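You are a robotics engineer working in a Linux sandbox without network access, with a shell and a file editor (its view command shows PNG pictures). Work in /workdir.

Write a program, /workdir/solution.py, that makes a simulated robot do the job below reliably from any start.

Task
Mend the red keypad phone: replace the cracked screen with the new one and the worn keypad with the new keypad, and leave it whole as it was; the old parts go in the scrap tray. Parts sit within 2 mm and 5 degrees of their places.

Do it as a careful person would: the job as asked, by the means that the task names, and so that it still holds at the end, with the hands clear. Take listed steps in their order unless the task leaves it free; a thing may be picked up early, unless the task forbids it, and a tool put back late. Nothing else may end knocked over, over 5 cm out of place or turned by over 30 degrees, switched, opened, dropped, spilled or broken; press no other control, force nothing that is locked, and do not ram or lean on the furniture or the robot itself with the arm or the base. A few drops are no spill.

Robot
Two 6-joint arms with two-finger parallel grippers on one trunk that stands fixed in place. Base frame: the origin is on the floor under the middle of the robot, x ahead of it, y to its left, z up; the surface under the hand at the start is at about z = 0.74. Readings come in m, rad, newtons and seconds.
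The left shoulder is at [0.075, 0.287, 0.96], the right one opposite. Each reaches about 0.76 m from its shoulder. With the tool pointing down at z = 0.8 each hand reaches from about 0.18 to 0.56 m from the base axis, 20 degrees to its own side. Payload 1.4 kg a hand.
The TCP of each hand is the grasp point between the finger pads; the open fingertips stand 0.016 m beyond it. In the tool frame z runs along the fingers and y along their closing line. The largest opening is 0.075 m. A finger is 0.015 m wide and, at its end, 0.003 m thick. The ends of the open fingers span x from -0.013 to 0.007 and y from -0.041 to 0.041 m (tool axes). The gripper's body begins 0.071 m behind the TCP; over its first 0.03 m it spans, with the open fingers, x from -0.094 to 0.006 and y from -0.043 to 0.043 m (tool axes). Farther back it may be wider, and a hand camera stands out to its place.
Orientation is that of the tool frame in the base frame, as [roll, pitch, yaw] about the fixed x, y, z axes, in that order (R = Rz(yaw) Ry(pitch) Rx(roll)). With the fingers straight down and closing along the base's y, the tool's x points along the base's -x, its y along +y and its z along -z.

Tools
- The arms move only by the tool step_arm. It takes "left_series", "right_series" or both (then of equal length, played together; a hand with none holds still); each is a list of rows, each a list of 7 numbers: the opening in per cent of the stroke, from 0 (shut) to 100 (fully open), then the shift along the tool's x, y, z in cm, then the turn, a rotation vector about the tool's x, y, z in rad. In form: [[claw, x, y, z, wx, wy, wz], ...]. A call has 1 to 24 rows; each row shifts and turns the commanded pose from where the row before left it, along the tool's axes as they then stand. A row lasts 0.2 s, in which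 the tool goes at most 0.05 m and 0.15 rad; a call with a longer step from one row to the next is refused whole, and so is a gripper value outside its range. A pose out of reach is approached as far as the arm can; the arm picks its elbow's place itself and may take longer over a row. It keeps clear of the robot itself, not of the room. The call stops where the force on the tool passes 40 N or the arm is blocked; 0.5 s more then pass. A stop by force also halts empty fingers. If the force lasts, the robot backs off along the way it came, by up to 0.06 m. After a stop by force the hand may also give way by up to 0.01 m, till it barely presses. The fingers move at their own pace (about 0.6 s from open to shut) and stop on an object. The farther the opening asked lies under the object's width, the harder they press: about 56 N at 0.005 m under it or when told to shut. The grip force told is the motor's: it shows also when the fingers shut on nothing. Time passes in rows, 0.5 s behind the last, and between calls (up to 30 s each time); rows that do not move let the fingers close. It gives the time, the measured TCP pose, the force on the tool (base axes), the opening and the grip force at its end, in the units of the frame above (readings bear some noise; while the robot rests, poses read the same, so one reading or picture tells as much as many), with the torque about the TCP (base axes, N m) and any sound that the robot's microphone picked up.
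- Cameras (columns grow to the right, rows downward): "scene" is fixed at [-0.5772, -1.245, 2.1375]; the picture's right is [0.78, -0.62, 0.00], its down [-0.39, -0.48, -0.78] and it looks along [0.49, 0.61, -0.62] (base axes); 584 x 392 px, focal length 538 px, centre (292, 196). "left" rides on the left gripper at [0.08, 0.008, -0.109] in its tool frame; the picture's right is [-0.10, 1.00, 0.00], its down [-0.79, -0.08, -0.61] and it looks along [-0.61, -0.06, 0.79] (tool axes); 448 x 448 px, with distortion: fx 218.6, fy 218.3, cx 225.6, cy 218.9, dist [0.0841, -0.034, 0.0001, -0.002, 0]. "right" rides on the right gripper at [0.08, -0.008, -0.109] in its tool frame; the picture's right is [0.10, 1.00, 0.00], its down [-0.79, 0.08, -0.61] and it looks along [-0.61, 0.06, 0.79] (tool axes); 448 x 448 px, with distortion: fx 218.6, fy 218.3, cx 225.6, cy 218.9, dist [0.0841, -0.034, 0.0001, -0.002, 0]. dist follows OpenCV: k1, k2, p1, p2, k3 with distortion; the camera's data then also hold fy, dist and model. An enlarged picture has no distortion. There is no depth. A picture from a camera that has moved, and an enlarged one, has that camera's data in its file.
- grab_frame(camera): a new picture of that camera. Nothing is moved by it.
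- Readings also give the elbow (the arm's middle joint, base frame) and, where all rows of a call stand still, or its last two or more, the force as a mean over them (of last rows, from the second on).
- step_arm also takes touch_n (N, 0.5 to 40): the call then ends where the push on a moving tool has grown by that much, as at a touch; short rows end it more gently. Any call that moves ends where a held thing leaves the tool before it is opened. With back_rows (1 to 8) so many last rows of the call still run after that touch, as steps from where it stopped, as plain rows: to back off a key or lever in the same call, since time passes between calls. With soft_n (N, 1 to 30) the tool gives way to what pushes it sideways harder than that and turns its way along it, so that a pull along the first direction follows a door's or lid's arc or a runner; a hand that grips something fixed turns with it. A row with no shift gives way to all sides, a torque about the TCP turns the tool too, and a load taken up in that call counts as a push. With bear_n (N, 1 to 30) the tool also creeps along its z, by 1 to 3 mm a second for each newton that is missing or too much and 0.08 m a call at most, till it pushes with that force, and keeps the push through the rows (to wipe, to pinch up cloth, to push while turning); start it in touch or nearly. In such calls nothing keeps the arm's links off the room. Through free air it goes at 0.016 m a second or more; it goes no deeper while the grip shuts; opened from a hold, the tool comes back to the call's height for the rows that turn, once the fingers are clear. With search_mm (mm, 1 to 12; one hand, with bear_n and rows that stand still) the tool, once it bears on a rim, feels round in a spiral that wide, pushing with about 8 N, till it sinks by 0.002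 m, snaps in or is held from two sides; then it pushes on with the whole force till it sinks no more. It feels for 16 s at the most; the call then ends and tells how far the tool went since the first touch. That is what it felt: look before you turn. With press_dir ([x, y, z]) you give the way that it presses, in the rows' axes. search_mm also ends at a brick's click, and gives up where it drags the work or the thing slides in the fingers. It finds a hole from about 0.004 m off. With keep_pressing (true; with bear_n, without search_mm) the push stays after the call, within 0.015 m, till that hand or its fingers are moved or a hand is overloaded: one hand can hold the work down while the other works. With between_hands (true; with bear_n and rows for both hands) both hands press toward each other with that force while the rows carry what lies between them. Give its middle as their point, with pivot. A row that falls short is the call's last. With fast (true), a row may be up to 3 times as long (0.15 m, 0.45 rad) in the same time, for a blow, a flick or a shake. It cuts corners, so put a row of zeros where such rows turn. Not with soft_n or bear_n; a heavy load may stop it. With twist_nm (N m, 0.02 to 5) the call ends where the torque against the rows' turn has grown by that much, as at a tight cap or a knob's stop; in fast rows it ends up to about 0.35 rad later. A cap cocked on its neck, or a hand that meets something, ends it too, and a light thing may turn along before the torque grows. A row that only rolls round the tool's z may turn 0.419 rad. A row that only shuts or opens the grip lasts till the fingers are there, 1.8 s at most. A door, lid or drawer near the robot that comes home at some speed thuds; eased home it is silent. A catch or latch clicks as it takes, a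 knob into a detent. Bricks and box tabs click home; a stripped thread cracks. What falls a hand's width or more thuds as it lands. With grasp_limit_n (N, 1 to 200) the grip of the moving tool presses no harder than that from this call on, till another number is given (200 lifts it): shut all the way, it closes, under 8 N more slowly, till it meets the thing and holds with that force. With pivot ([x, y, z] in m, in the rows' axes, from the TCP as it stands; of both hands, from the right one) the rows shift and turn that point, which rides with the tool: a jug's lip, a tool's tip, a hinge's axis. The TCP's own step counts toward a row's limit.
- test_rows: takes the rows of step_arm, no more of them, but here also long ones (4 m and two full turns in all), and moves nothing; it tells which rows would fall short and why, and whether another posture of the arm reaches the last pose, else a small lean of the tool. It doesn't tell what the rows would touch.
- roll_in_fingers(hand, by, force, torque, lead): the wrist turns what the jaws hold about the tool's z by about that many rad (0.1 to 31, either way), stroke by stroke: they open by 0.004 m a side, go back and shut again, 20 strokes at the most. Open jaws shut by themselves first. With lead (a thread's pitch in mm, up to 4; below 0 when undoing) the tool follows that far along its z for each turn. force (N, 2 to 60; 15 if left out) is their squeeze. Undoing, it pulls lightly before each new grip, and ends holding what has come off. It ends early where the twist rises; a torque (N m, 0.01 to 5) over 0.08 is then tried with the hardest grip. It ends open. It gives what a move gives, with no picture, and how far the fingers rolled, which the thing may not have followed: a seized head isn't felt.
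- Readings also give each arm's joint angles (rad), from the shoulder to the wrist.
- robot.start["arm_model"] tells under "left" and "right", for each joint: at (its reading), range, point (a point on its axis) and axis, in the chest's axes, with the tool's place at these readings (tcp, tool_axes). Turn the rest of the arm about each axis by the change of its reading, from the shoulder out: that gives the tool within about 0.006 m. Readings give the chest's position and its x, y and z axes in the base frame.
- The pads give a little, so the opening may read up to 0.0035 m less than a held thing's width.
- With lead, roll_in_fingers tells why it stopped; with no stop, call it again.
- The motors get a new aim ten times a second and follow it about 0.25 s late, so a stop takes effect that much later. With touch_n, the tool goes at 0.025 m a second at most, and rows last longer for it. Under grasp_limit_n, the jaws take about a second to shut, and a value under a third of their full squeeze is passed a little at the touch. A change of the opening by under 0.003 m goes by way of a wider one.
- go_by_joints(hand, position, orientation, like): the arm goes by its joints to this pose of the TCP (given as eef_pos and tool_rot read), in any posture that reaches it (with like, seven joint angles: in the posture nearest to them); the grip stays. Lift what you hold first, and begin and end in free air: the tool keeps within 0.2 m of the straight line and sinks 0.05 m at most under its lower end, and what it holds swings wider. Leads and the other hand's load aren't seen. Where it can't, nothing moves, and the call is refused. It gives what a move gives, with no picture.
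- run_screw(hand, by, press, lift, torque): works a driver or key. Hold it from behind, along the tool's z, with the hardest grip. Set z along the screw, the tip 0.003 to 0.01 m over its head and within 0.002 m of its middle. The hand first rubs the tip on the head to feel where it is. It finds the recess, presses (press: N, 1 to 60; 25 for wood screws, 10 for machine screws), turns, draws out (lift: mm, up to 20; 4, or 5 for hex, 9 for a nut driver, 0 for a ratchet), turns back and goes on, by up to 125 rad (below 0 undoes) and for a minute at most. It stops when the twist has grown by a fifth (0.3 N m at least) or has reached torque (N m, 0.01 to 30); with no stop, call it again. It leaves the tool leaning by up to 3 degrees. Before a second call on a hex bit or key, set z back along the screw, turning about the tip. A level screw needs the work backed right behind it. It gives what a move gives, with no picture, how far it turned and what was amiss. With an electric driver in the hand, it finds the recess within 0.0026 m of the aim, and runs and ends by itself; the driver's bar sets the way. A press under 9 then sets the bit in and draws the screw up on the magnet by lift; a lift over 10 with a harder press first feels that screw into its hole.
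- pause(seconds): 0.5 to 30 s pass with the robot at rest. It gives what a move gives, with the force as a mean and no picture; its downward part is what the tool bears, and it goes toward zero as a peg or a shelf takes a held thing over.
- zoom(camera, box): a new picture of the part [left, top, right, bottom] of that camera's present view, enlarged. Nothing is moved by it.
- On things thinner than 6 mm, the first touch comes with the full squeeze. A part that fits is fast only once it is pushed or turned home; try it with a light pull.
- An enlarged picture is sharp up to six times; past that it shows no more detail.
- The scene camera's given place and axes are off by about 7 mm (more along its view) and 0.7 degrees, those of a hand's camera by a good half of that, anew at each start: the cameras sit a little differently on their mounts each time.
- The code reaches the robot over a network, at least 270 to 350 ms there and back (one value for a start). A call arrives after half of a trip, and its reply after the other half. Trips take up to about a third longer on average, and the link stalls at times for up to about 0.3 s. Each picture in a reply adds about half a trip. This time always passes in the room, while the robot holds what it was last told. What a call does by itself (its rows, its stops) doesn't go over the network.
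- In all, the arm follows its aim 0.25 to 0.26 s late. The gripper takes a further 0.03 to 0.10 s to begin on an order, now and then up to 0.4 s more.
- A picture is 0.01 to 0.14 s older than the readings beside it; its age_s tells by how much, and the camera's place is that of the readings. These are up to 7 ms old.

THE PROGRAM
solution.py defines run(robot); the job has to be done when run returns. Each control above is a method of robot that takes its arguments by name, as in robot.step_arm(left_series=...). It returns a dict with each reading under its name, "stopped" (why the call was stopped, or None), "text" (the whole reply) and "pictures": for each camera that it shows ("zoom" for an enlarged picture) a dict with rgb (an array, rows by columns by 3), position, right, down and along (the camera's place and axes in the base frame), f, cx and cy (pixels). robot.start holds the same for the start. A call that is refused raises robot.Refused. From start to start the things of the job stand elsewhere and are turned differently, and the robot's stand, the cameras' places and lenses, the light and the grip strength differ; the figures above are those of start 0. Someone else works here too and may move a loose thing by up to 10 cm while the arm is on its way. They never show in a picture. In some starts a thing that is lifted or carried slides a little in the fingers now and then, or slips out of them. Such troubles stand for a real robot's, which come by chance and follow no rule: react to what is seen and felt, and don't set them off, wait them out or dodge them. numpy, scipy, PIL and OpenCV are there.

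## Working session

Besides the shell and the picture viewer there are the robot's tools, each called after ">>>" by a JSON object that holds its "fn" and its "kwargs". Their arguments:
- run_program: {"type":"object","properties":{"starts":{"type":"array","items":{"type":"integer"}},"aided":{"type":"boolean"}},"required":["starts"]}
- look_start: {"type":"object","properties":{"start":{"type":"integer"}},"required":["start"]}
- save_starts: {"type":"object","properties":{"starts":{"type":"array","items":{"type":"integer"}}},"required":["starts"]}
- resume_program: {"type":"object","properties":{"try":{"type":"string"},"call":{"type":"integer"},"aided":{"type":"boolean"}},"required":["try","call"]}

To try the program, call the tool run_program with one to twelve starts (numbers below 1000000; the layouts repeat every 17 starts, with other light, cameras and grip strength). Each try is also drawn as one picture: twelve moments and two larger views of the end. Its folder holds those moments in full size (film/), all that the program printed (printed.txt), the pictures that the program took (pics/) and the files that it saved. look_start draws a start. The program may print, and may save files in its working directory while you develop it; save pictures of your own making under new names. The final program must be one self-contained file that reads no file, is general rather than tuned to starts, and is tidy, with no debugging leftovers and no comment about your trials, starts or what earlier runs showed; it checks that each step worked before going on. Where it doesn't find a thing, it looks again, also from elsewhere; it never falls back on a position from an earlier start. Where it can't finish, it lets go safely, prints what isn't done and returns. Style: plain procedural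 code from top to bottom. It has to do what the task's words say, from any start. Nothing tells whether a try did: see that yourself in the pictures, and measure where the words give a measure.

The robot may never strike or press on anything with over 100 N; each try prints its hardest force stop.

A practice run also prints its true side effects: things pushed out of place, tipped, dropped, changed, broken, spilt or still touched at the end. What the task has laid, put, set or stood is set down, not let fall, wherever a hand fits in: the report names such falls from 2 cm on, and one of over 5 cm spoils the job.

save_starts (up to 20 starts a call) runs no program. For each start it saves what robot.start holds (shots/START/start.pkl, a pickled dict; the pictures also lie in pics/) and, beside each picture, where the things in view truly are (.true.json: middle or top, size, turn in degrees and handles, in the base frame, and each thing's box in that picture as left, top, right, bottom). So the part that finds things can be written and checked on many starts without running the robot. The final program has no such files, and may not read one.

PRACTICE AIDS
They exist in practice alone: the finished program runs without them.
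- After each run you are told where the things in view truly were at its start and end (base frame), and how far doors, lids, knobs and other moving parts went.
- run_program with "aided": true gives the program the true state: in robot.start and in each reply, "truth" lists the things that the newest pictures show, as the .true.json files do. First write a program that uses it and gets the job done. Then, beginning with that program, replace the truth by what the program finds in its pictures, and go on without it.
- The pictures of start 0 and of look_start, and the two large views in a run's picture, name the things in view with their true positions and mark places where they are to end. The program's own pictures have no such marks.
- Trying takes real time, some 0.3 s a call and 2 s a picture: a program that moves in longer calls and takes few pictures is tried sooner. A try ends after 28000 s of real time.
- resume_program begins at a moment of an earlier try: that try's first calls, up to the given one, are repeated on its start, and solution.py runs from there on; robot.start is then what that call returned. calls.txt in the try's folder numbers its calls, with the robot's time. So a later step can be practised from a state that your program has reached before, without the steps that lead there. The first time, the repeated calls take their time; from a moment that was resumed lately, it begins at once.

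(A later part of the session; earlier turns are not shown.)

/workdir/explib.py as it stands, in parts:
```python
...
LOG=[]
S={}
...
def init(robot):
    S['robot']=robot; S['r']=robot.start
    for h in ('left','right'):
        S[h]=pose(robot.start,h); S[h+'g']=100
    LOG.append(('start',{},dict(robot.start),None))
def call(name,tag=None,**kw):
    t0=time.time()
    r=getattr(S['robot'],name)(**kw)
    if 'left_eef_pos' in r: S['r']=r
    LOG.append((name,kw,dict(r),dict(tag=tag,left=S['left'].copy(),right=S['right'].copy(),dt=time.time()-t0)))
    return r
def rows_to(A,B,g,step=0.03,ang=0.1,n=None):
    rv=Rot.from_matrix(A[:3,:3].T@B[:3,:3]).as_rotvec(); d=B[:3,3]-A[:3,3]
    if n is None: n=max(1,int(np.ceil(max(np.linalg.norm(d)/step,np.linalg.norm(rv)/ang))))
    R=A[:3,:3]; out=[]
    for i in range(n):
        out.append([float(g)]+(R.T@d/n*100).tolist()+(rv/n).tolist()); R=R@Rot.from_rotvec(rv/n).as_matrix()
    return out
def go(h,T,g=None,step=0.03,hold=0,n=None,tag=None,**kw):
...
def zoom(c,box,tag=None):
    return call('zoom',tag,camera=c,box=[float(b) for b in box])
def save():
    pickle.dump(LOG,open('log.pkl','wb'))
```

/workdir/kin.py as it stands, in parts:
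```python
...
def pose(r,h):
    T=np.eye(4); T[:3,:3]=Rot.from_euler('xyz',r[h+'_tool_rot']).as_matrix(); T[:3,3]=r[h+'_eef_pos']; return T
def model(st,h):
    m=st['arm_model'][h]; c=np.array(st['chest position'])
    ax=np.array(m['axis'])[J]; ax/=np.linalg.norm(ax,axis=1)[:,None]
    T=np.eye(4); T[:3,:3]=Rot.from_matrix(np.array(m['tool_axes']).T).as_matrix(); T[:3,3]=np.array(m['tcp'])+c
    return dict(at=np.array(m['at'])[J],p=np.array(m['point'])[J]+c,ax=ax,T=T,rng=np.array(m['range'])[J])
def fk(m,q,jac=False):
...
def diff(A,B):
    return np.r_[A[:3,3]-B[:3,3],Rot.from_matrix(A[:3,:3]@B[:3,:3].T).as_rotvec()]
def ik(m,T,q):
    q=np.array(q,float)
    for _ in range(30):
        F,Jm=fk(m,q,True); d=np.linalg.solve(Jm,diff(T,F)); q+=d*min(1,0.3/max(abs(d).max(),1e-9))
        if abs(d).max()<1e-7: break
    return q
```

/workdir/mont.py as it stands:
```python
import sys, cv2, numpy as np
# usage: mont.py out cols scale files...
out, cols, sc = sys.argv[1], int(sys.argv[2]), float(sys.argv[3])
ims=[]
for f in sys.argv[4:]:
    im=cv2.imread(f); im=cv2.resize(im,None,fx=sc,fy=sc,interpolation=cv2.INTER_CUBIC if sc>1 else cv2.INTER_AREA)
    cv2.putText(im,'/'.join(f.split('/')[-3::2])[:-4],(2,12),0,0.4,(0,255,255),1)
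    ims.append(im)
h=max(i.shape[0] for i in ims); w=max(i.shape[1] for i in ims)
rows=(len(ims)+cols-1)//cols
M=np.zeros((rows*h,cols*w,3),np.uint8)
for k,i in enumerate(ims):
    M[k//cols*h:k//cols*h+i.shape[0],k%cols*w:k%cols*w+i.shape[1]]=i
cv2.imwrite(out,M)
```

```bash
cd /workdir; ls runs/003_start0/pics | head -12; P=runs/003_start0/pics; python3 mont.py tmp/a.png 2 1.7 $P/001_*.png $P/003_zoom.png
python3 - <<'E'
from kin import *
import json
DOWN=np.diag([-1.,1,-1])
def mk(p,yaw=0,pitch=0):
    T=np.eye(4); T[:3,:3]=Rot.from_euler('xyz',[0,-pitch,yaw],degrees=True).as_matrix()@DOWN; T[:3,3]=p-T[:3,2]*0.014; return T
st=pickle.load(open('shots/0/start.pkl','rb'))
M={h:model(st,h) for h in ('left','right')}
def ok(h,p,yaw,pitch):
    m=M[h]
    for dz in (0,0.035):
        T=mk(np.array(p)+[0,0,dz],yaw,pitch); q=ik(m,T,m['at'])
        if abs(diff(T,fk(m,q))).max()>1e-4 or (q<m['rng'][:,0]+0.08).any() or (q>m['rng'][:,1]-0.08).any() or q[2]<0.75: return False
    return True
print(ik(M['right'],mk(np.array([0.405,0.01,0.846])),M['right']['at']))
for s in range(17):
    T={}
    for c in ('scene','left','right'):
        for t in json.load(open(f'shots/{s}/pics/000_{c}.true.json'))['things']: T[t['name']]=t
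    o=''
    for h in M:
        o+=' || '+h
        for n in ('cracked screen','worn keypad','new screen','new keypad','scrap tray'):
            g=[p for p in range(-20,61,5) if ok(h,T[n]['centre'],T[n]['yaw']+90 if n!='scrap tray' else 0,p)]
            o+=f" {n[0]}{n.split()[1][0]}:"+(f"{g[0]}..{g[-1]}" if g else '-').ljust(7)
    print(str(s).ljust(2),o)
E
```

```text
000_left.json
000_left.png
000_right.json
000_right.png
000_scene.json
000_scene.png
005_right.json
005_right.png
006_zoom.json
006_zoom.png
009_zoom.json
009_zoom.png
[0.6727 1.0227 0.7772 1.3417 1.5709 0.6727]
0   || left cs:0..60   wk:-10..60 ns:-       nk:50..60  st:-20..55 || right cs:5..60   wk:-5..60  ns:-5..60  nk:-20..60 st:-      
1   || left cs:20..60  wk:10..60  ns:-       nk:-       st:-15..60 || right cs:10..60  wk:-5..60  ns:5..60   nk:-15..60 st:-      
2   || left cs:15..60  wk:0..60   ns:-       nk:-       st:-15..60 || right cs:15..60  wk:5..60   ns:-10..60 nk:-20..60 st:-      
3   || left cs:-15..60 wk:-20..60 ns:55..60  nk:45..60  st:-20..45 || right cs:5..60   wk:-10..60 ns:-15..60 nk:-20..55 st:-      
4   || left cs:-10..60 wk:-20..60 ns:45..60  nk:25..60  st:-20..50 || right cs:-5..60  wk:-20..60 ns:-20..60 nk:-20..60 st:-      
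5   || left cs:0..60   wk:-15..60 ns:55..60  nk:35..60  st:-20..55 || right cs:-15..60 wk:-20..60 ns:-20..60 nk:-20..60 st:-      
6   || left cs:-10..60 wk:-20..60 ns:50..60  nk:30..60  st:-20..45 || right cs:-5..60  wk:-20..60 ns:-20..60 nk:-20..60 st:-      
7   || left cs:20..60  wk:10..60  ns:-       nk:-       st:-15..60 || right cs:10..60  wk:-5..60  ns:-15..60 nk:-20..50 st:-      
8   || left cs:15..60  wk:5..60   ns:50..60  nk:35..60  st:-5..60  || right cs:35..60  wk:25..60  ns:20..60  nk:0..60   st:-      
9   || left cs:-10..60 wk:-20..60 ns:30..60  nk:15..60  st:-20..60 || right cs:25..60  wk:15..60  ns:-5..60  nk:-20..60 st:-      
10  || left cs:10..60  wk:0..60   ns:-       nk:40..60  st:-20..60 || right cs:-20..60 wk:-20..60 ns:-20..60 nk:-20..60 st:40..60 
11  || left cs:0..60   wk:-10..60 ns:-       nk:-       st:-15..60 || right cs:35..60  wk:25..60  ns:5..60   nk:-15..60 st:-      
12  || left cs:0..60   wk:-10..60 ns:20..60  nk:0..60   st:-15..60 || right cs:35..60  wk:25..60  ns:-10..60 nk:-20..60 st:-      
13  || left cs:0..60   wk:-15..60 ns:-       nk:-       st:-20..45 || right cs:-15..60 wk:-20..60 ns:-20..60 nk:-20..40 st:-      
14  || left cs:0..60   wk:-15..60 ns:-       nk:-       st:-20..55 || right cs:-15..60 wk:-20..60 ns:-20..55 nk:-20..35 st:-      
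15  || left cs:0..60   wk:-15..60 ns:-       nk:-       st:-20..50 || right cs:-15..60 wk:-20..60 ns:-20..50 nk:-20..30 st:-      
16  || left cs:15..60  wk:0..60   ns:-       nk:-       st:-15..60 || right cs:15..60  wk:5..60   ns:5..60   nk:-15..60 st:-      [ WARN:0@0.013] global loadsave.cpp:275 findDecoder imread_('runs/003_start0/pics/001_*.png'): can't open/read file: check file path/integrity
Traceback (most recent call last):
  File "/workdir/mont.py", line 6, in <module>
    im=cv2.imread(f); im=cv2.resize(im,None,fx=sc,fy=sc,interpolation=cv2.INTER_CUBIC if sc>1 else cv2.INTER_AREA)
                         ~~~~~~~~~~^^^^^^^^^^^^^^^^^^^^^^^^^^^^^^^^^^^^^^^^^^^^^^^^^^^^^^^^^^^^^^^^^^^^^^^^^^^^^^^
cv2.error: OpenCV(4.12.0) /io/opencv/modules/imgproc/src/resize.cpp:4208: error: (-215:Assertion failed) !ssize.empty() in function 'resize'
```

View /workdir/tmp/a.png

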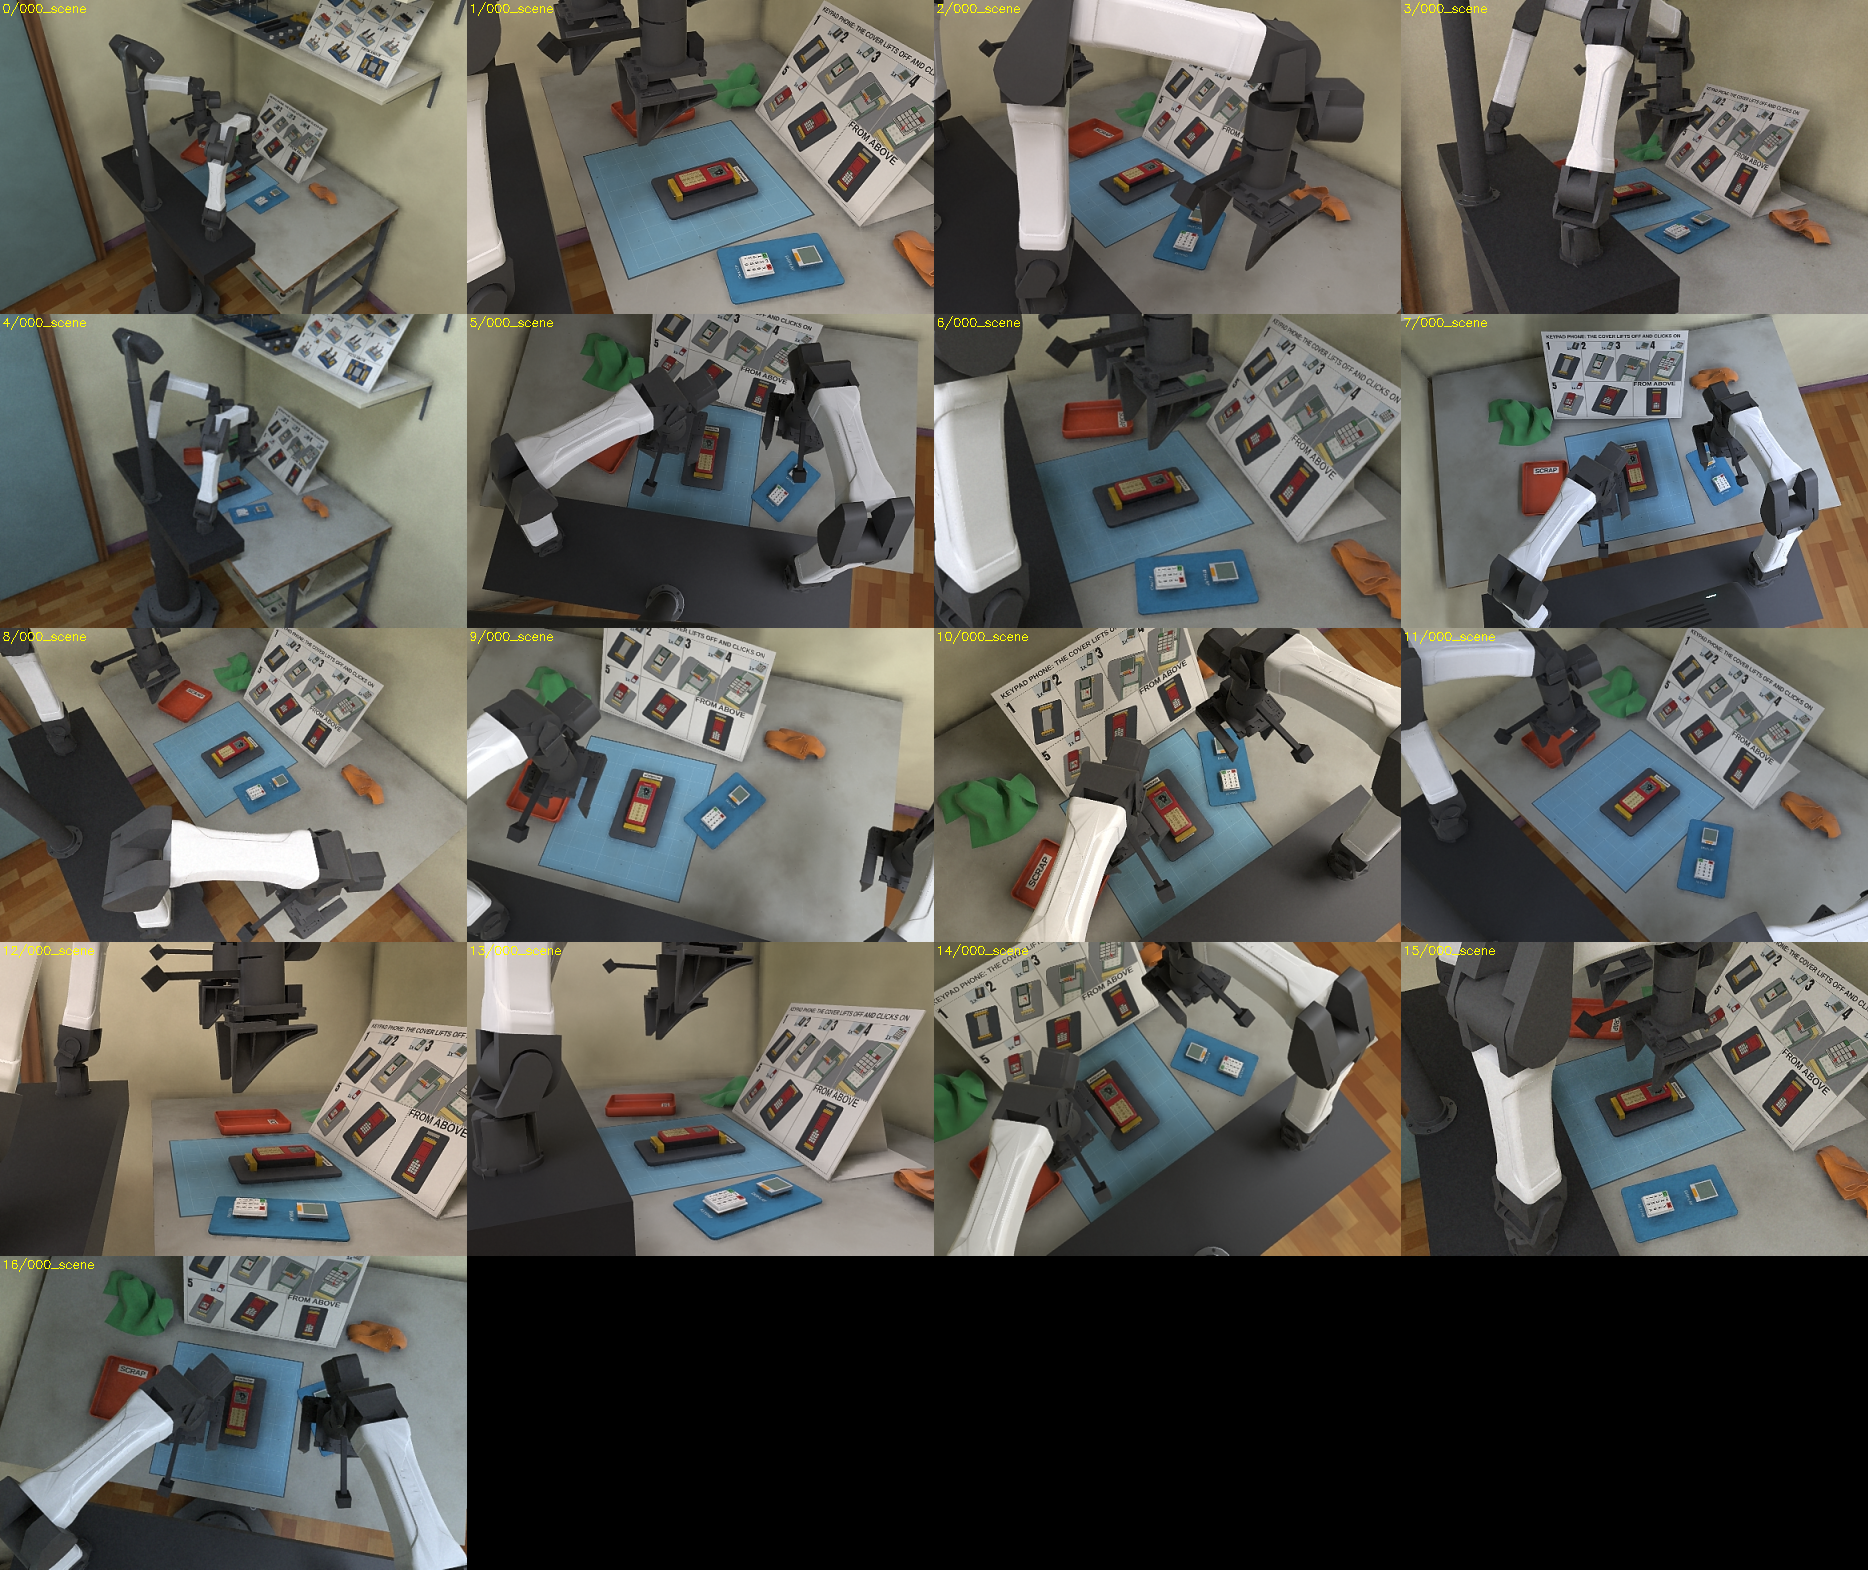

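```bash
cd /workdir; rm tmp/*.png; P=runs/003_start0/pics; python3 mont.py tmp/a.png 2 1.5 $P/005_right.png $P/009_zoom.png
```

```text
(no output)
```

View /workdir/tmp/a.png

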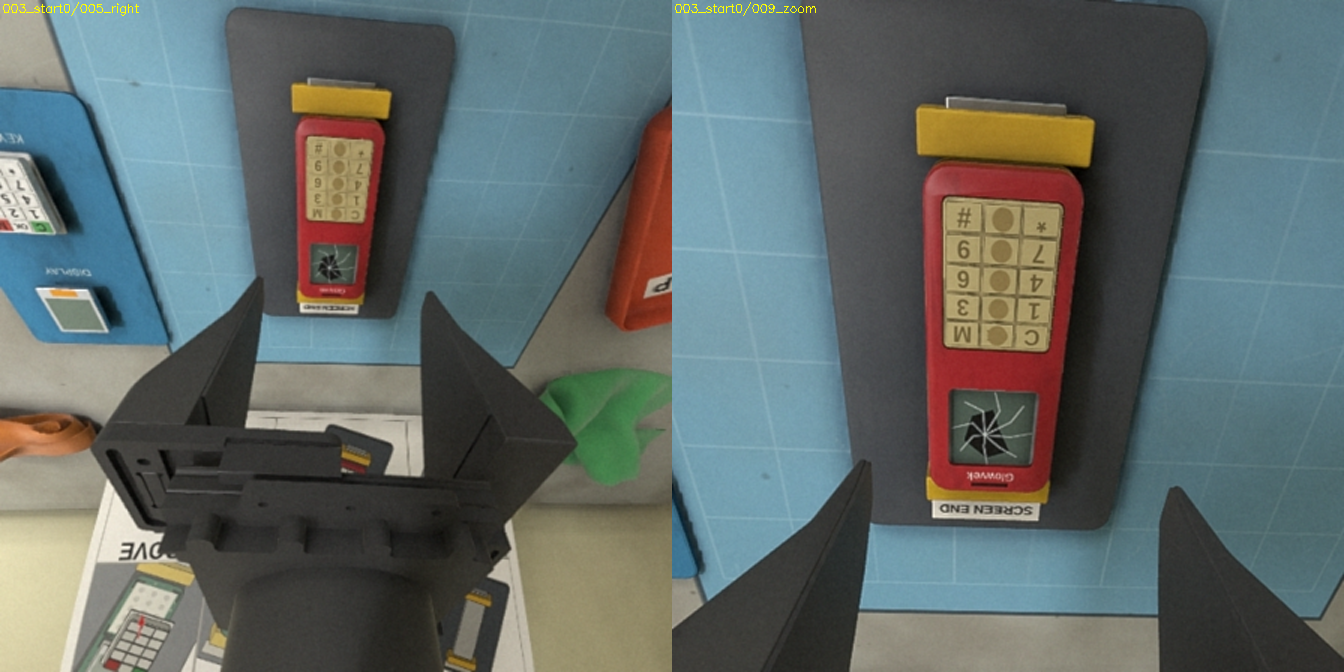

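```bash
cd /workdir; python3 - <<'E'
from kin import *
for s in range(0,17,2):
    st=pickle.load(open(f'shots/{s}/start.pkl','rb'))
    o=''
    for h in ('left','right'):
        p=st['pictures'][h]; C=np.eye(4); C[:3,:3]=np.c_[p['right'],p['down'],p['along']]; C[:3,3]=p['position']
        X=np.linalg.inv(pose(st,h))@C
        o+=f" {X[:3,3]} {X[:3,2].round(2)}"
    print(s,o,st['pictures']['scene']['f'])
st=pickle.load(open(f'shots/13/start.pkl','rb')); print({k:v for k,v in st['pictures']['scene'].items() if k!='rgb'})
E
grep -v "^import\|^from\|^np.set" kin.py >> explib.py
cat >> explib.py <<'E'
def proj(p,X):
    d=np.asarray(X)-p['position']; return np.array([p['cx']+p['f']*d@p['right']/(d@p['along']),p['cy']+p['f']*d@p['down']/(d@p['along'])])
def szoom(X,k=6,tag=None):
    u=proj(S['robot'].start['pictures']['scene'],X); w,h=292/k,196/k
    u=np.clip(u,[w,h],[584-w,392-h])
    return zoom('scene',[u[0]-w,u[1]-h,u[0]+w,u[1]+h],tag)
def qnow(h):
    m=model(S['robot'].start,h); return ik(m,pose(S['r'],h),np.array(S['r'][h+'_joint angles'])[J])
def playq(h,qs,tag=None,**kw):
    m=model(S['robot'].start,h); rows=[]
    for q in qs:
        T=fk(m,q); rows+=rows_to(S[h],T,S[h+'g'],0.049,0.149); S[h]=T
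    for i in range(0,len(rows),24):
        r=call('step_arm',tag,**{h+'_series':rows[i:i+24]},**kw)
    LOG[-1][3]['qs']=np.array(qs)
    return r
E
cat > exp2.py <<'E'
def run(robot):
    init(robot)
    try:
        go('left',mk([0.3,0.3,0.95]))
        sc=robot.start['pictures']['scene']
        p=sc['position']+0.36*sc['along']-0.03*sc['down']; print(p)
        az=np.degrees(np.arctan2(sc['along'][1],sc['along'][0]))
        p[2]=max(p[2],0.99)
        for yaw,g in ((az-90,100),(az-90,0),(az-45,50),(az,48),(az,0),(az,100)):
            r=go('right',mk(p,yaw),g=g,hold=3); szoom(r['right_eef_pos'],5 if g<100 or yaw<az-50 else 3.5)
        szoom(np.array(r['right_eef_pos'])+[0,0,0.04],1.5)
        go('right',mk([0.3,-0.2,0.92]))
        h='right'; m=model(robot.start,h)
        T=mk([0.355,-0.04,0.83],0,-10); go(h,T)
        q0=ik(m,T,qnow(h)); band=np.array([10,42,22,24,18,12])*1e-3
        rng=np.random.default_rng(0)
        for name,amps in (('A',np.linspace(1.6,0,23)),('B',np.r_[np.linspace(2.0,0.8,22),0.3]),('C',np.r_[np.linspace(1.6,0.8,10),0.3])):
            for k in range(8):
                q=q0+rng.normal(size=6)*0.01
                playq(h,[q+band*a*(-1)**i for i,a in enumerate(amps)]+[q],tag=name)
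                print(name,((qnow(h)-q)*1e3).round(1),(diff(pose(S['r'],h),fk(m,q))*1e3).round(1),S['r']['t'],S['r']['stopped'])
                zoom(h,[75,0,375,300])
    finally: save()
E
cat explib.py exp2.py > solution.py
```

```text
0  [ 0.08    0.0068 -0.1095] [-0.61 -0.06  0.79] [ 0.0789 -0.008  -0.1095] [-0.61  0.06  0.79] 538.5
2  [ 0.0789  0.007  -0.1095] [-0.61 -0.06  0.79] [ 0.0801 -0.007  -0.1099] [-0.61  0.06  0.79] 538.5
4  [ 0.0793  0.009  -0.1099] [-0.61 -0.06  0.79] [ 0.0807 -0.0077 -0.1097] [-0.61  0.06  0.79] 538.5
6  [ 0.0787  0.0078 -0.1098] [-0.61 -0.06  0.79] [ 0.0804 -0.0071 -0.1095] [-0.61  0.06  0.79] 538.5
8  [ 0.0791  0.0087 -0.1093] [-0.61 -0.06  0.79] [ 0.0811 -0.0068 -0.1096] [-0.61  0.06  0.79] 403.3
10  [ 0.0798  0.0097 -0.1096] [-0.61 -0.06  0.79] [ 0.0814 -0.0079 -0.1096] [-0.61  0.06  0.79] 538.5
12  [ 0.0804  0.0068 -0.1095] [-0.61 -0.06  0.79] [ 0.079  -0.0079 -0.1096] [-0.61  0.06  0.79] 538.5
14  [ 0.0788  0.0086 -0.1097] [-0.61 -0.06  0.79] [ 0.0806 -0.0071 -0.1097] [-0.61  0.06  0.79] 538.5
16  [ 0.0796  0.0071 -0.1091] [-0.61 -0.06  0.79] [ 0.0797 -0.0075 -0.1096] [-0.61  0.06  0.79] 462.8
{'position': array([ 0.0928, -0.775 ,  1.036 ]), 'right': array([ 0.931 , -0.3651,  0.    ]), 'down': array([-0.0882, -0.225 , -0.9704]), 'along': array([ 0.3542,  0.9034, -0.2416]), 'f': 538.5, 'cx': 292.0, 'cy': 196.0, 'age_s': 0.066}
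```

>>> {"fn": "run_program", "kwargs": {"starts": [13], "aided": true}}

```text
start 13: the program ran to its end; ended at 249 s after 88 calls; force stops 0; side effects: none; picture: runs/004_start13/film.png
truly, at the start (base frame, m): new screen middle [0.407, -0.269, 0.755], turned -80.0 degrees; new keypad middle [0.32, -0.284, 0.757], turned -80.0 degrees; keypad phone body middle [0.355, -0.04, 0.766], turned -90.0 degrees; red front cover middle [0.355, -0.04, 0.773], turned -90.0 degrees; cracked screen middle [0.38, -0.04, 0.772], turned -90.0 degrees; worn keypad middle [0.329, -0.04, 0.773], turned -90.0 degrees; mend scrap top [0.341, 0.273, 0.744], turned -107.0 degrees; phone vice middle [0.355, -0.04, 0.753], turned -90.0 degrees; scrap tray middle [0.341, 0.273, 0.752], turned -107.0 degrees; spares board middle [0.359, -0.277, 0.746], turned -80.0 degrees; leaflet middle [0.618, -0.063, 0.873], turned -95.0 degrees; green cloth middle [0.615, 0.288, 0.757], its own corners [[0.62, 0.396, 0.741], [0.656, 0.274, 0.748], [0.607, 0.235, 0.783], [0.536, 0.371, 0.741]], 35% lying open
truly, at the end (base frame, m): new screen middle [0.407, -0.269, 0.755], turned -80.0 degrees; new keypad middle [0.32, -0.284, 0.757], turned -80.0 degrees; keypad phone body middle [0.355, -0.04, 0.766], turned -90.0 degrees; red front cover middle [0.355, -0.04, 0.773], turned -90.0 degrees; cracked screen middle [0.38, -0.04, 0.772], turned -90.0 degrees; worn keypad middle [0.329, -0.04, 0.773], turned -90.0 degrees; mend scrap top [0.341, 0.273, 0.744], turned -107.0 degrees; phone vice middle [0.355, -0.04, 0.753], turned -90.0 degrees; scrap tray middle [0.341, 0.273, 0.752], turned -107.0 degrees; spares board middle [0.359, -0.277, 0.746], turned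 -80.0 degrees; leaflet middle [0.618, -0.063, 0.873], turned -95.0 degrees; green cloth middle [0.615, 0.288, 0.757], its own corners [[0.62, 0.396, 0.741], [0.656, 0.274, 0.748], [0.607, 0.235, 0.783], [0.536, 0.371, 0.741]], 35% lying open; orange cloth middle [0.619, -0.371, 0.757], its own corners [[0.601, -0.398, 0.741], [0.632, -0.461, 0.741], [0.639, -0.432, 0.767], [0.612, -0.385, 0.8]], 16% lying open
-1.8 -0.8] deg [ 0.45  0.94 -1.39] F [3.1, -2.4, 0.5] op 0.038 None
 right t 15.5 cmd [ 0.223 -0.443  0.99 ] err mm [ 2.5 -2.9  0.5] deg [-0.33 -0.21 -1.29] F [2.8, -2.4, 1.5] op 0.0364 None
 right t 17.8 cmd [ 0.223 -0.443  0.99 ] err mm [ 2.2 -2.6  0.3] deg [-0.29 -0.1  -1.29] F [1.7, -0.9, 1.4] op 0.0 None
 right t 20.5 cmd [ 0.223 -0.443  0.99 ] err mm [ 2.3 -2.5  0.4] deg [-0.24 -0.13 -1.18] F [2.8, -2.4, 1.2] op 0.0748 None
 right t 24.8 cmd [ 0.3  -0.2   0.92] err mm [-10.   -5.5   0.5] deg [0.46 1.5  2.09] F [-3.8, -2.2, -1.3] op 0.0748 None
 right t 27.0 cmd [ 0.355 -0.04   0.83 ] err mm [-9.2 -6.1  2.3] deg [0.07 1.92 1.14] F [-2.9, -3.9, -0.3] op 0.0748 None
A [-0.8 -1.4  3.3  2.7 -1.4 -2.4] [-1.2 -1.2 -0.2 -2.3  4.4  1.8] 35.5 None
A [-1.   4.8 -4.   2.2 -0.   0.2] [ 0.4 -0.2 -0.9 -2.   2.4 -1.2] 44.7 None
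A [-0.4 -1.3  5.8 -0.6  0.1  1. ] [-1.2 -1.2 -0.9 -2.3  3.  -1.4] 53.7 None
A [-0.9  0.4  5.2  5.8  1.3 -0.4] [-2.1 -2.6 -1.2 -8.4  7.8 -0.6] 62.9 None
A [-1.  -0.7 10.7 -3.5  2.1  1.1] [-1.6 -2.3 -2.2 -5.5  3.6 -2.4] 71.9 None
A [-0.7  7.8  4.2  1.5 -0.5 -0.2] [-2.1 -2.  -3.8 -8.2 10.7 -0.5] 81.1 None
A [-1.1  2.5  4.8  0.7  1.5 -1.3] [-1.2 -2.  -2.  -6.4  5.2  0. ] 90.3 None
A [ 0.9 -2.2  7.  -2.  -0.7  1.3] [-1.6 -0.7 -0.8 -1.1  2.5 -0.2] 99.3 None
B [ 1.1 -8.6 10.8 -4.4  0.6  2.1] [-1.4 -0.7  0.7  1.3 -2.  -1.1] 112.3 None
B [-3.4  3.2 10.4 -2.2  2.2  1.7] [-1.7 -3.5 -3.5 -8.6  7.4 -5.4] 125.6 None
B [-0.7 -2.6  1.4  1.5  0.2  1.2] [-0.2 -0.5  0.6 -0.1  0.1 -2. ] 138.6 None
B [-0.3 -5.1  5.8 -3.5 -1.4  1.4] [-0.5 -0.2  0.6  3.1 -1.2 -1.5] 151.6 None
B [-0.8 -0.7 -5.  -0.8 -0.2 -1.7] [ 1.8  1.   1.4  4.1 -4.9  0.9] 164.7 None
B [ 1.2  0.2  1.1 -2.2  0.3  0.7] [-0.2  0.4 -0.3  0.4 -0.9  0.4] 177.7 None
B [ 0.2 -5.8  5.5  4.   1.8  0.9] [-1.5 -1.5  0.9 -3.6  1.8 -0.9] 190.7 None
B [ 0.3 -3.8  3.9 -1.4 -0.   1.8] [-0.5 -0.2  0.5  1.2 -1.  -1.5] 203.8 None
C [-0.1 -2.9 15.9 -1.1 -0.   2.4] [-3.7 -3.1 -2.6 -7.2  9.1 -2.4] 209.1 None
C [0.3 3.9 2.2 2.  1.6 5.1] [-1.3 -1.  -2.  -5.6  5.3 -5. ] 214.8 None
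C [2.3 0.6 6.4 4.7 1.9 6.4] [-3.1 -1.5 -1.7 -7.8  7.9 -4.3] 220.6 None
C [1.  1.7 2.9 5.9 0.7 2.4] [-2.2 -1.4 -1.2 -6.9  7.5 -1.5] 226.1 None
C [ 1.4 -4.9  7.3 -0.8  2.7 10. ] [-1.4 -0.6  0.1 -1.4 -0.4 -8.8] 231.7 None
C [-0.5  3.6 -1.4  2.3  2.1 -0.8] [-0.1 -0.8 -1.  -4.6  2.2  0. ] 237.2 None
C [ 0.8  4.8 -6.5 12.1 -1.4  2.1] [-1.4 -0.3 -0.2 -5.3  8.8 -1.1] 242.8 None
C [-1.2  6.1  0.7  6.9  1.1  2.4] [-1.7 -2.1 -2.4 -9.   9.9 -3.7] 248.3 None
```

```bash
cd /workdir; P=runs/004_start13/pics; python3 mont.py tmp/a.png 3 1 $(ls $P/*zoom.png | head -7)
```

```text
(no output)
```

View /workdir/tmp/a.png

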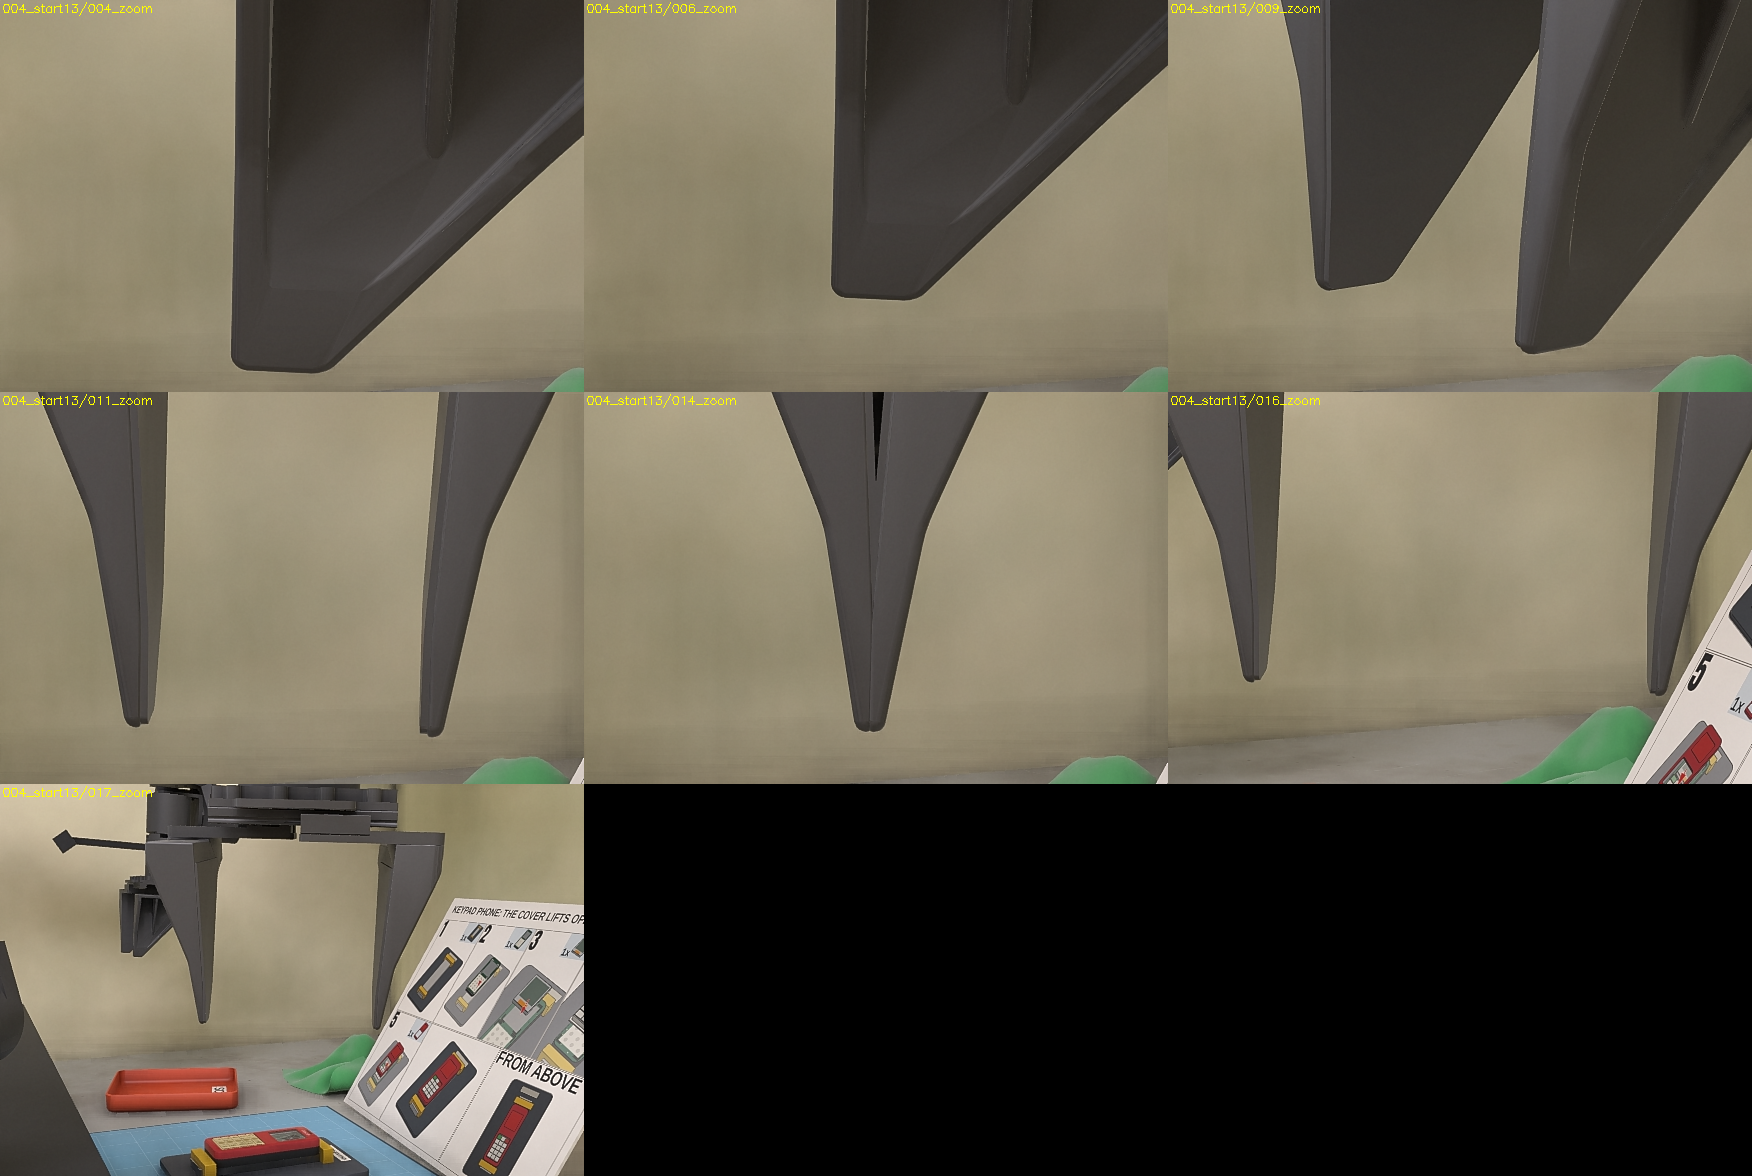

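```bash
cd /workdir; python3 - <<'E'
from kin import *
L=pickle.load(open('runs/004_start13/log.pkl','rb'))
print([(l[0][0],round(l[3]['dt'],1)) for l in L[1:30]], sum(l[3]['dt'] for l in L[1:]))
m=model(L[0][2],'right')
for n,kw,r,e in L[1:50]:
    if n=='step_arm': P=pose(r,'right'); q=np.array(r['right_joint angles'])[J]
    elif kw['camera']=='right':
        p=r['pictures']['zoom']; C=np.eye(4); C[:3,:3]=np.c_[p['right'],p['down'],p['along']]; C[:3,3]=p['position']
        X=np.linalg.inv(P)@C; print(X[:3,3],Rot.from_matrix(X[:3,:3]).as_rotvec(),(diff(fk(m,q),P)*1e3).round(1))
E
cat >> explib.py <<'E'
def camT(h):
    p=S['robot'].start['pictures'][h]; C=np.eye(4); C[:3,:3]=np.c_[p['right'],p['down'],p['along']]; C[:3,3]=p['position']
    return np.linalg.inv(pose(S['robot'].start,h))@C
def hzoom(h,X,k,tag=None):
    C=pose(S['r'],h)@camT(h); d=np.linalg.inv(C)@np.r_[X,1]
    u=np.array([225.6,218.9])+218.6*d[:2]/d[2]; w=224/k; u=np.clip(u,w,448-w)
    return zoom(h,[u[0]-w,u[1]-w,u[0]+w,u[1]+w],tag)
def view(h,X,dist,yaw,lean,ks,tag,roll=0):
    T=mk([0,0,0],yaw,-lean,roll); c=T[:3,:3]@np.array([0.08,0,-0.109]); d=T[:3,:3]@np.array([-0.33,0,0.94])
    T[:3,3]=np.array(X)-d*dist-c
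    T[2,3]=max(T[2,3],0.825)
    go(h,T,step=0.04)
    for k in ks: hzoom(h,X,k,tag)
def truth(n):
    for l in LOG[::-1]:
        for t in l[2].get('truth') or []:
            if t['name']==n: return t
E
cat > exp3.py <<'E'
def run(robot):
    init(robot)
    try:
        X=truth('red front cover')['centre']; B=truth('spares board'); Tr=truth('scrap tray')
        go('left',mk([0.3,0.3,0.95]),step=0.045)
        h='right'
        for dist,yaw,lean,roll in ((0.22,0,0,0),(0.2,0,15,0),(0.2,0,35,0),(0.2,45,25,0),(0.2,90,25,0),(0.2,130,10,0),(0.2,-30,20,0)):
            view(h,X,dist,yaw,lean,(1.5,3),'phone',roll)
        for n in ('new keypad','new screen'):
            Y=truth(n)['centre']
            for dist,yaw,lean in ((0.19,0,0),(0.19,0,25),(0.19,60,20),(0.19,-60,20)):
                view(h,Y,dist,B['yaw']+90+yaw,lean,(1.3,4),n)
        go(h,mk([X[0]-0.08,X[1]-0.1,0.85]),step=0.04)
        for g in (100,50,15):
            go(h,S[h],g=g); zoom(h,[140,110,310,280],f'fing')
        m=model(robot.start,h)
        T=mk([X[0],X[1],0.83],0,-15); go(h,T)
        q=ik(m,T,qnow(h)); band=np.array([10,35,22,24,18,12])*1e-3; s=np.array([1,1,-1,1,1,1])
        q=q+s*band*1.5; playq(h,[q])
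        for i in range(14):
            q=q+s*0.002; playq(h,[q],tag='ramp')
        q0=qnow(h)
        for i in range(8):
            q=q0+np.random.default_rng(i).normal(size=6)*0.002
            playq(h,[q-s*(band+0.015),q-s*(band+0.015),q+s*(band-0.008),q+s*band],tag='app')
            hzoom(h,X,1.7,'app')
        go(h,mk([0.3,-0.3,0.95]),step=0.045)
        h='left'
        for dist,yaw,lean in ((0.22,0,0),(0.2,0,25),(0.2,60,20),(0.2,-60,20)):
            view(h,Tr['centre'],dist,yaw,lean,(1.2,),'tray')
        for dist,yaw,lean in ((0.2,-90,25),(0.2,-45,25),(0.2,0,20)):
            view(h,X,dist,yaw,lean,(1.5,3),'phone')
        go(h,mk([X[0]-0.08,X[1]+0.1,0.85]),step=0.04)
        for g in (100,50,15):
            go(h,S[h],g=g); zoom(h,[140,110,310,280],f'fing')
    finally: save()
E
cat explib.py exp3.py > solution.py
```

```text
[('s', 6.2), ('s', 4.4), ('z', 1.1), ('s', 1.1), ('z', 0.7), ('s', 2.8), ('z', 2.1), ('s', 7.3), ('z', 1.7), ('s', 5.0), ('z', 2.3), ('s', 3.4), ('z', 0.9), ('z', 0.8), ('s', 3.7), ('s', 6.2), ('s', 5.8), ('s', 8.5), ('z', 2.6), ('s', 4.7), ('s', 1.9), ('z', 0.9), ('s', 10.0), ('s', 6.5), ('z', 1.1), ('s', 6.3), ('s', 4.5), ('z', 0.9), ('s', 3.8)] 268.0363428592682
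[ 0.0812 -0.0071 -0.1096] [-0.533  -0.4838  1.4134] [-0.3  0.1 -0.3 -1.3  0.1  0.2]
[ 0.0813 -0.0075 -0.1097] [-0.5331 -0.4842  1.4134] [-0.3  0.5  0.2 -0.1 -0.4  0.1]
[ 0.0814 -0.0077 -0.1096] [-0.5338 -0.4831  1.4125] [-0.4 -0.1 -0.1 -0.2  0.9  0.1]
[ 0.0814 -0.0075 -0.1099] [-0.5334 -0.4826  1.4132] [-0.6  0.2  0.1  0.   0.7  0.4]
[ 0.0809 -0.0073 -0.1098] [-0.5329 -0.4825  1.4143] [ 0.1  0.6  0.4  1.7  0.1 -0. ]
[ 0.0814 -0.0074 -0.1097] [-0.5329 -0.4833  1.4131] [-0.1  0.2  0.2  0.7 -0.1 -0.2]
[ 0.081  -0.0075 -0.11  ] [-0.5317 -0.4836  1.4144] [-0.3 -0.1 -0.1 -1.4  1.5 -2. ]
[ 0.0811 -0.0073 -0.1099] [-0.5338 -0.4825  1.4138] [ 0.2 -0.2  0.2  0.7  0.2 -0.9]
[ 0.081  -0.0071 -0.1099] [-0.5343 -0.4826  1.4141] [-0.1 -0.1  0.3  1.6  0.3 -0.7]
[ 0.0811 -0.0074 -0.1097] [-0.5335 -0.483   1.413 ] [-0.3 -0.6 -0.2 -2.1  1.2 -0.2]
```

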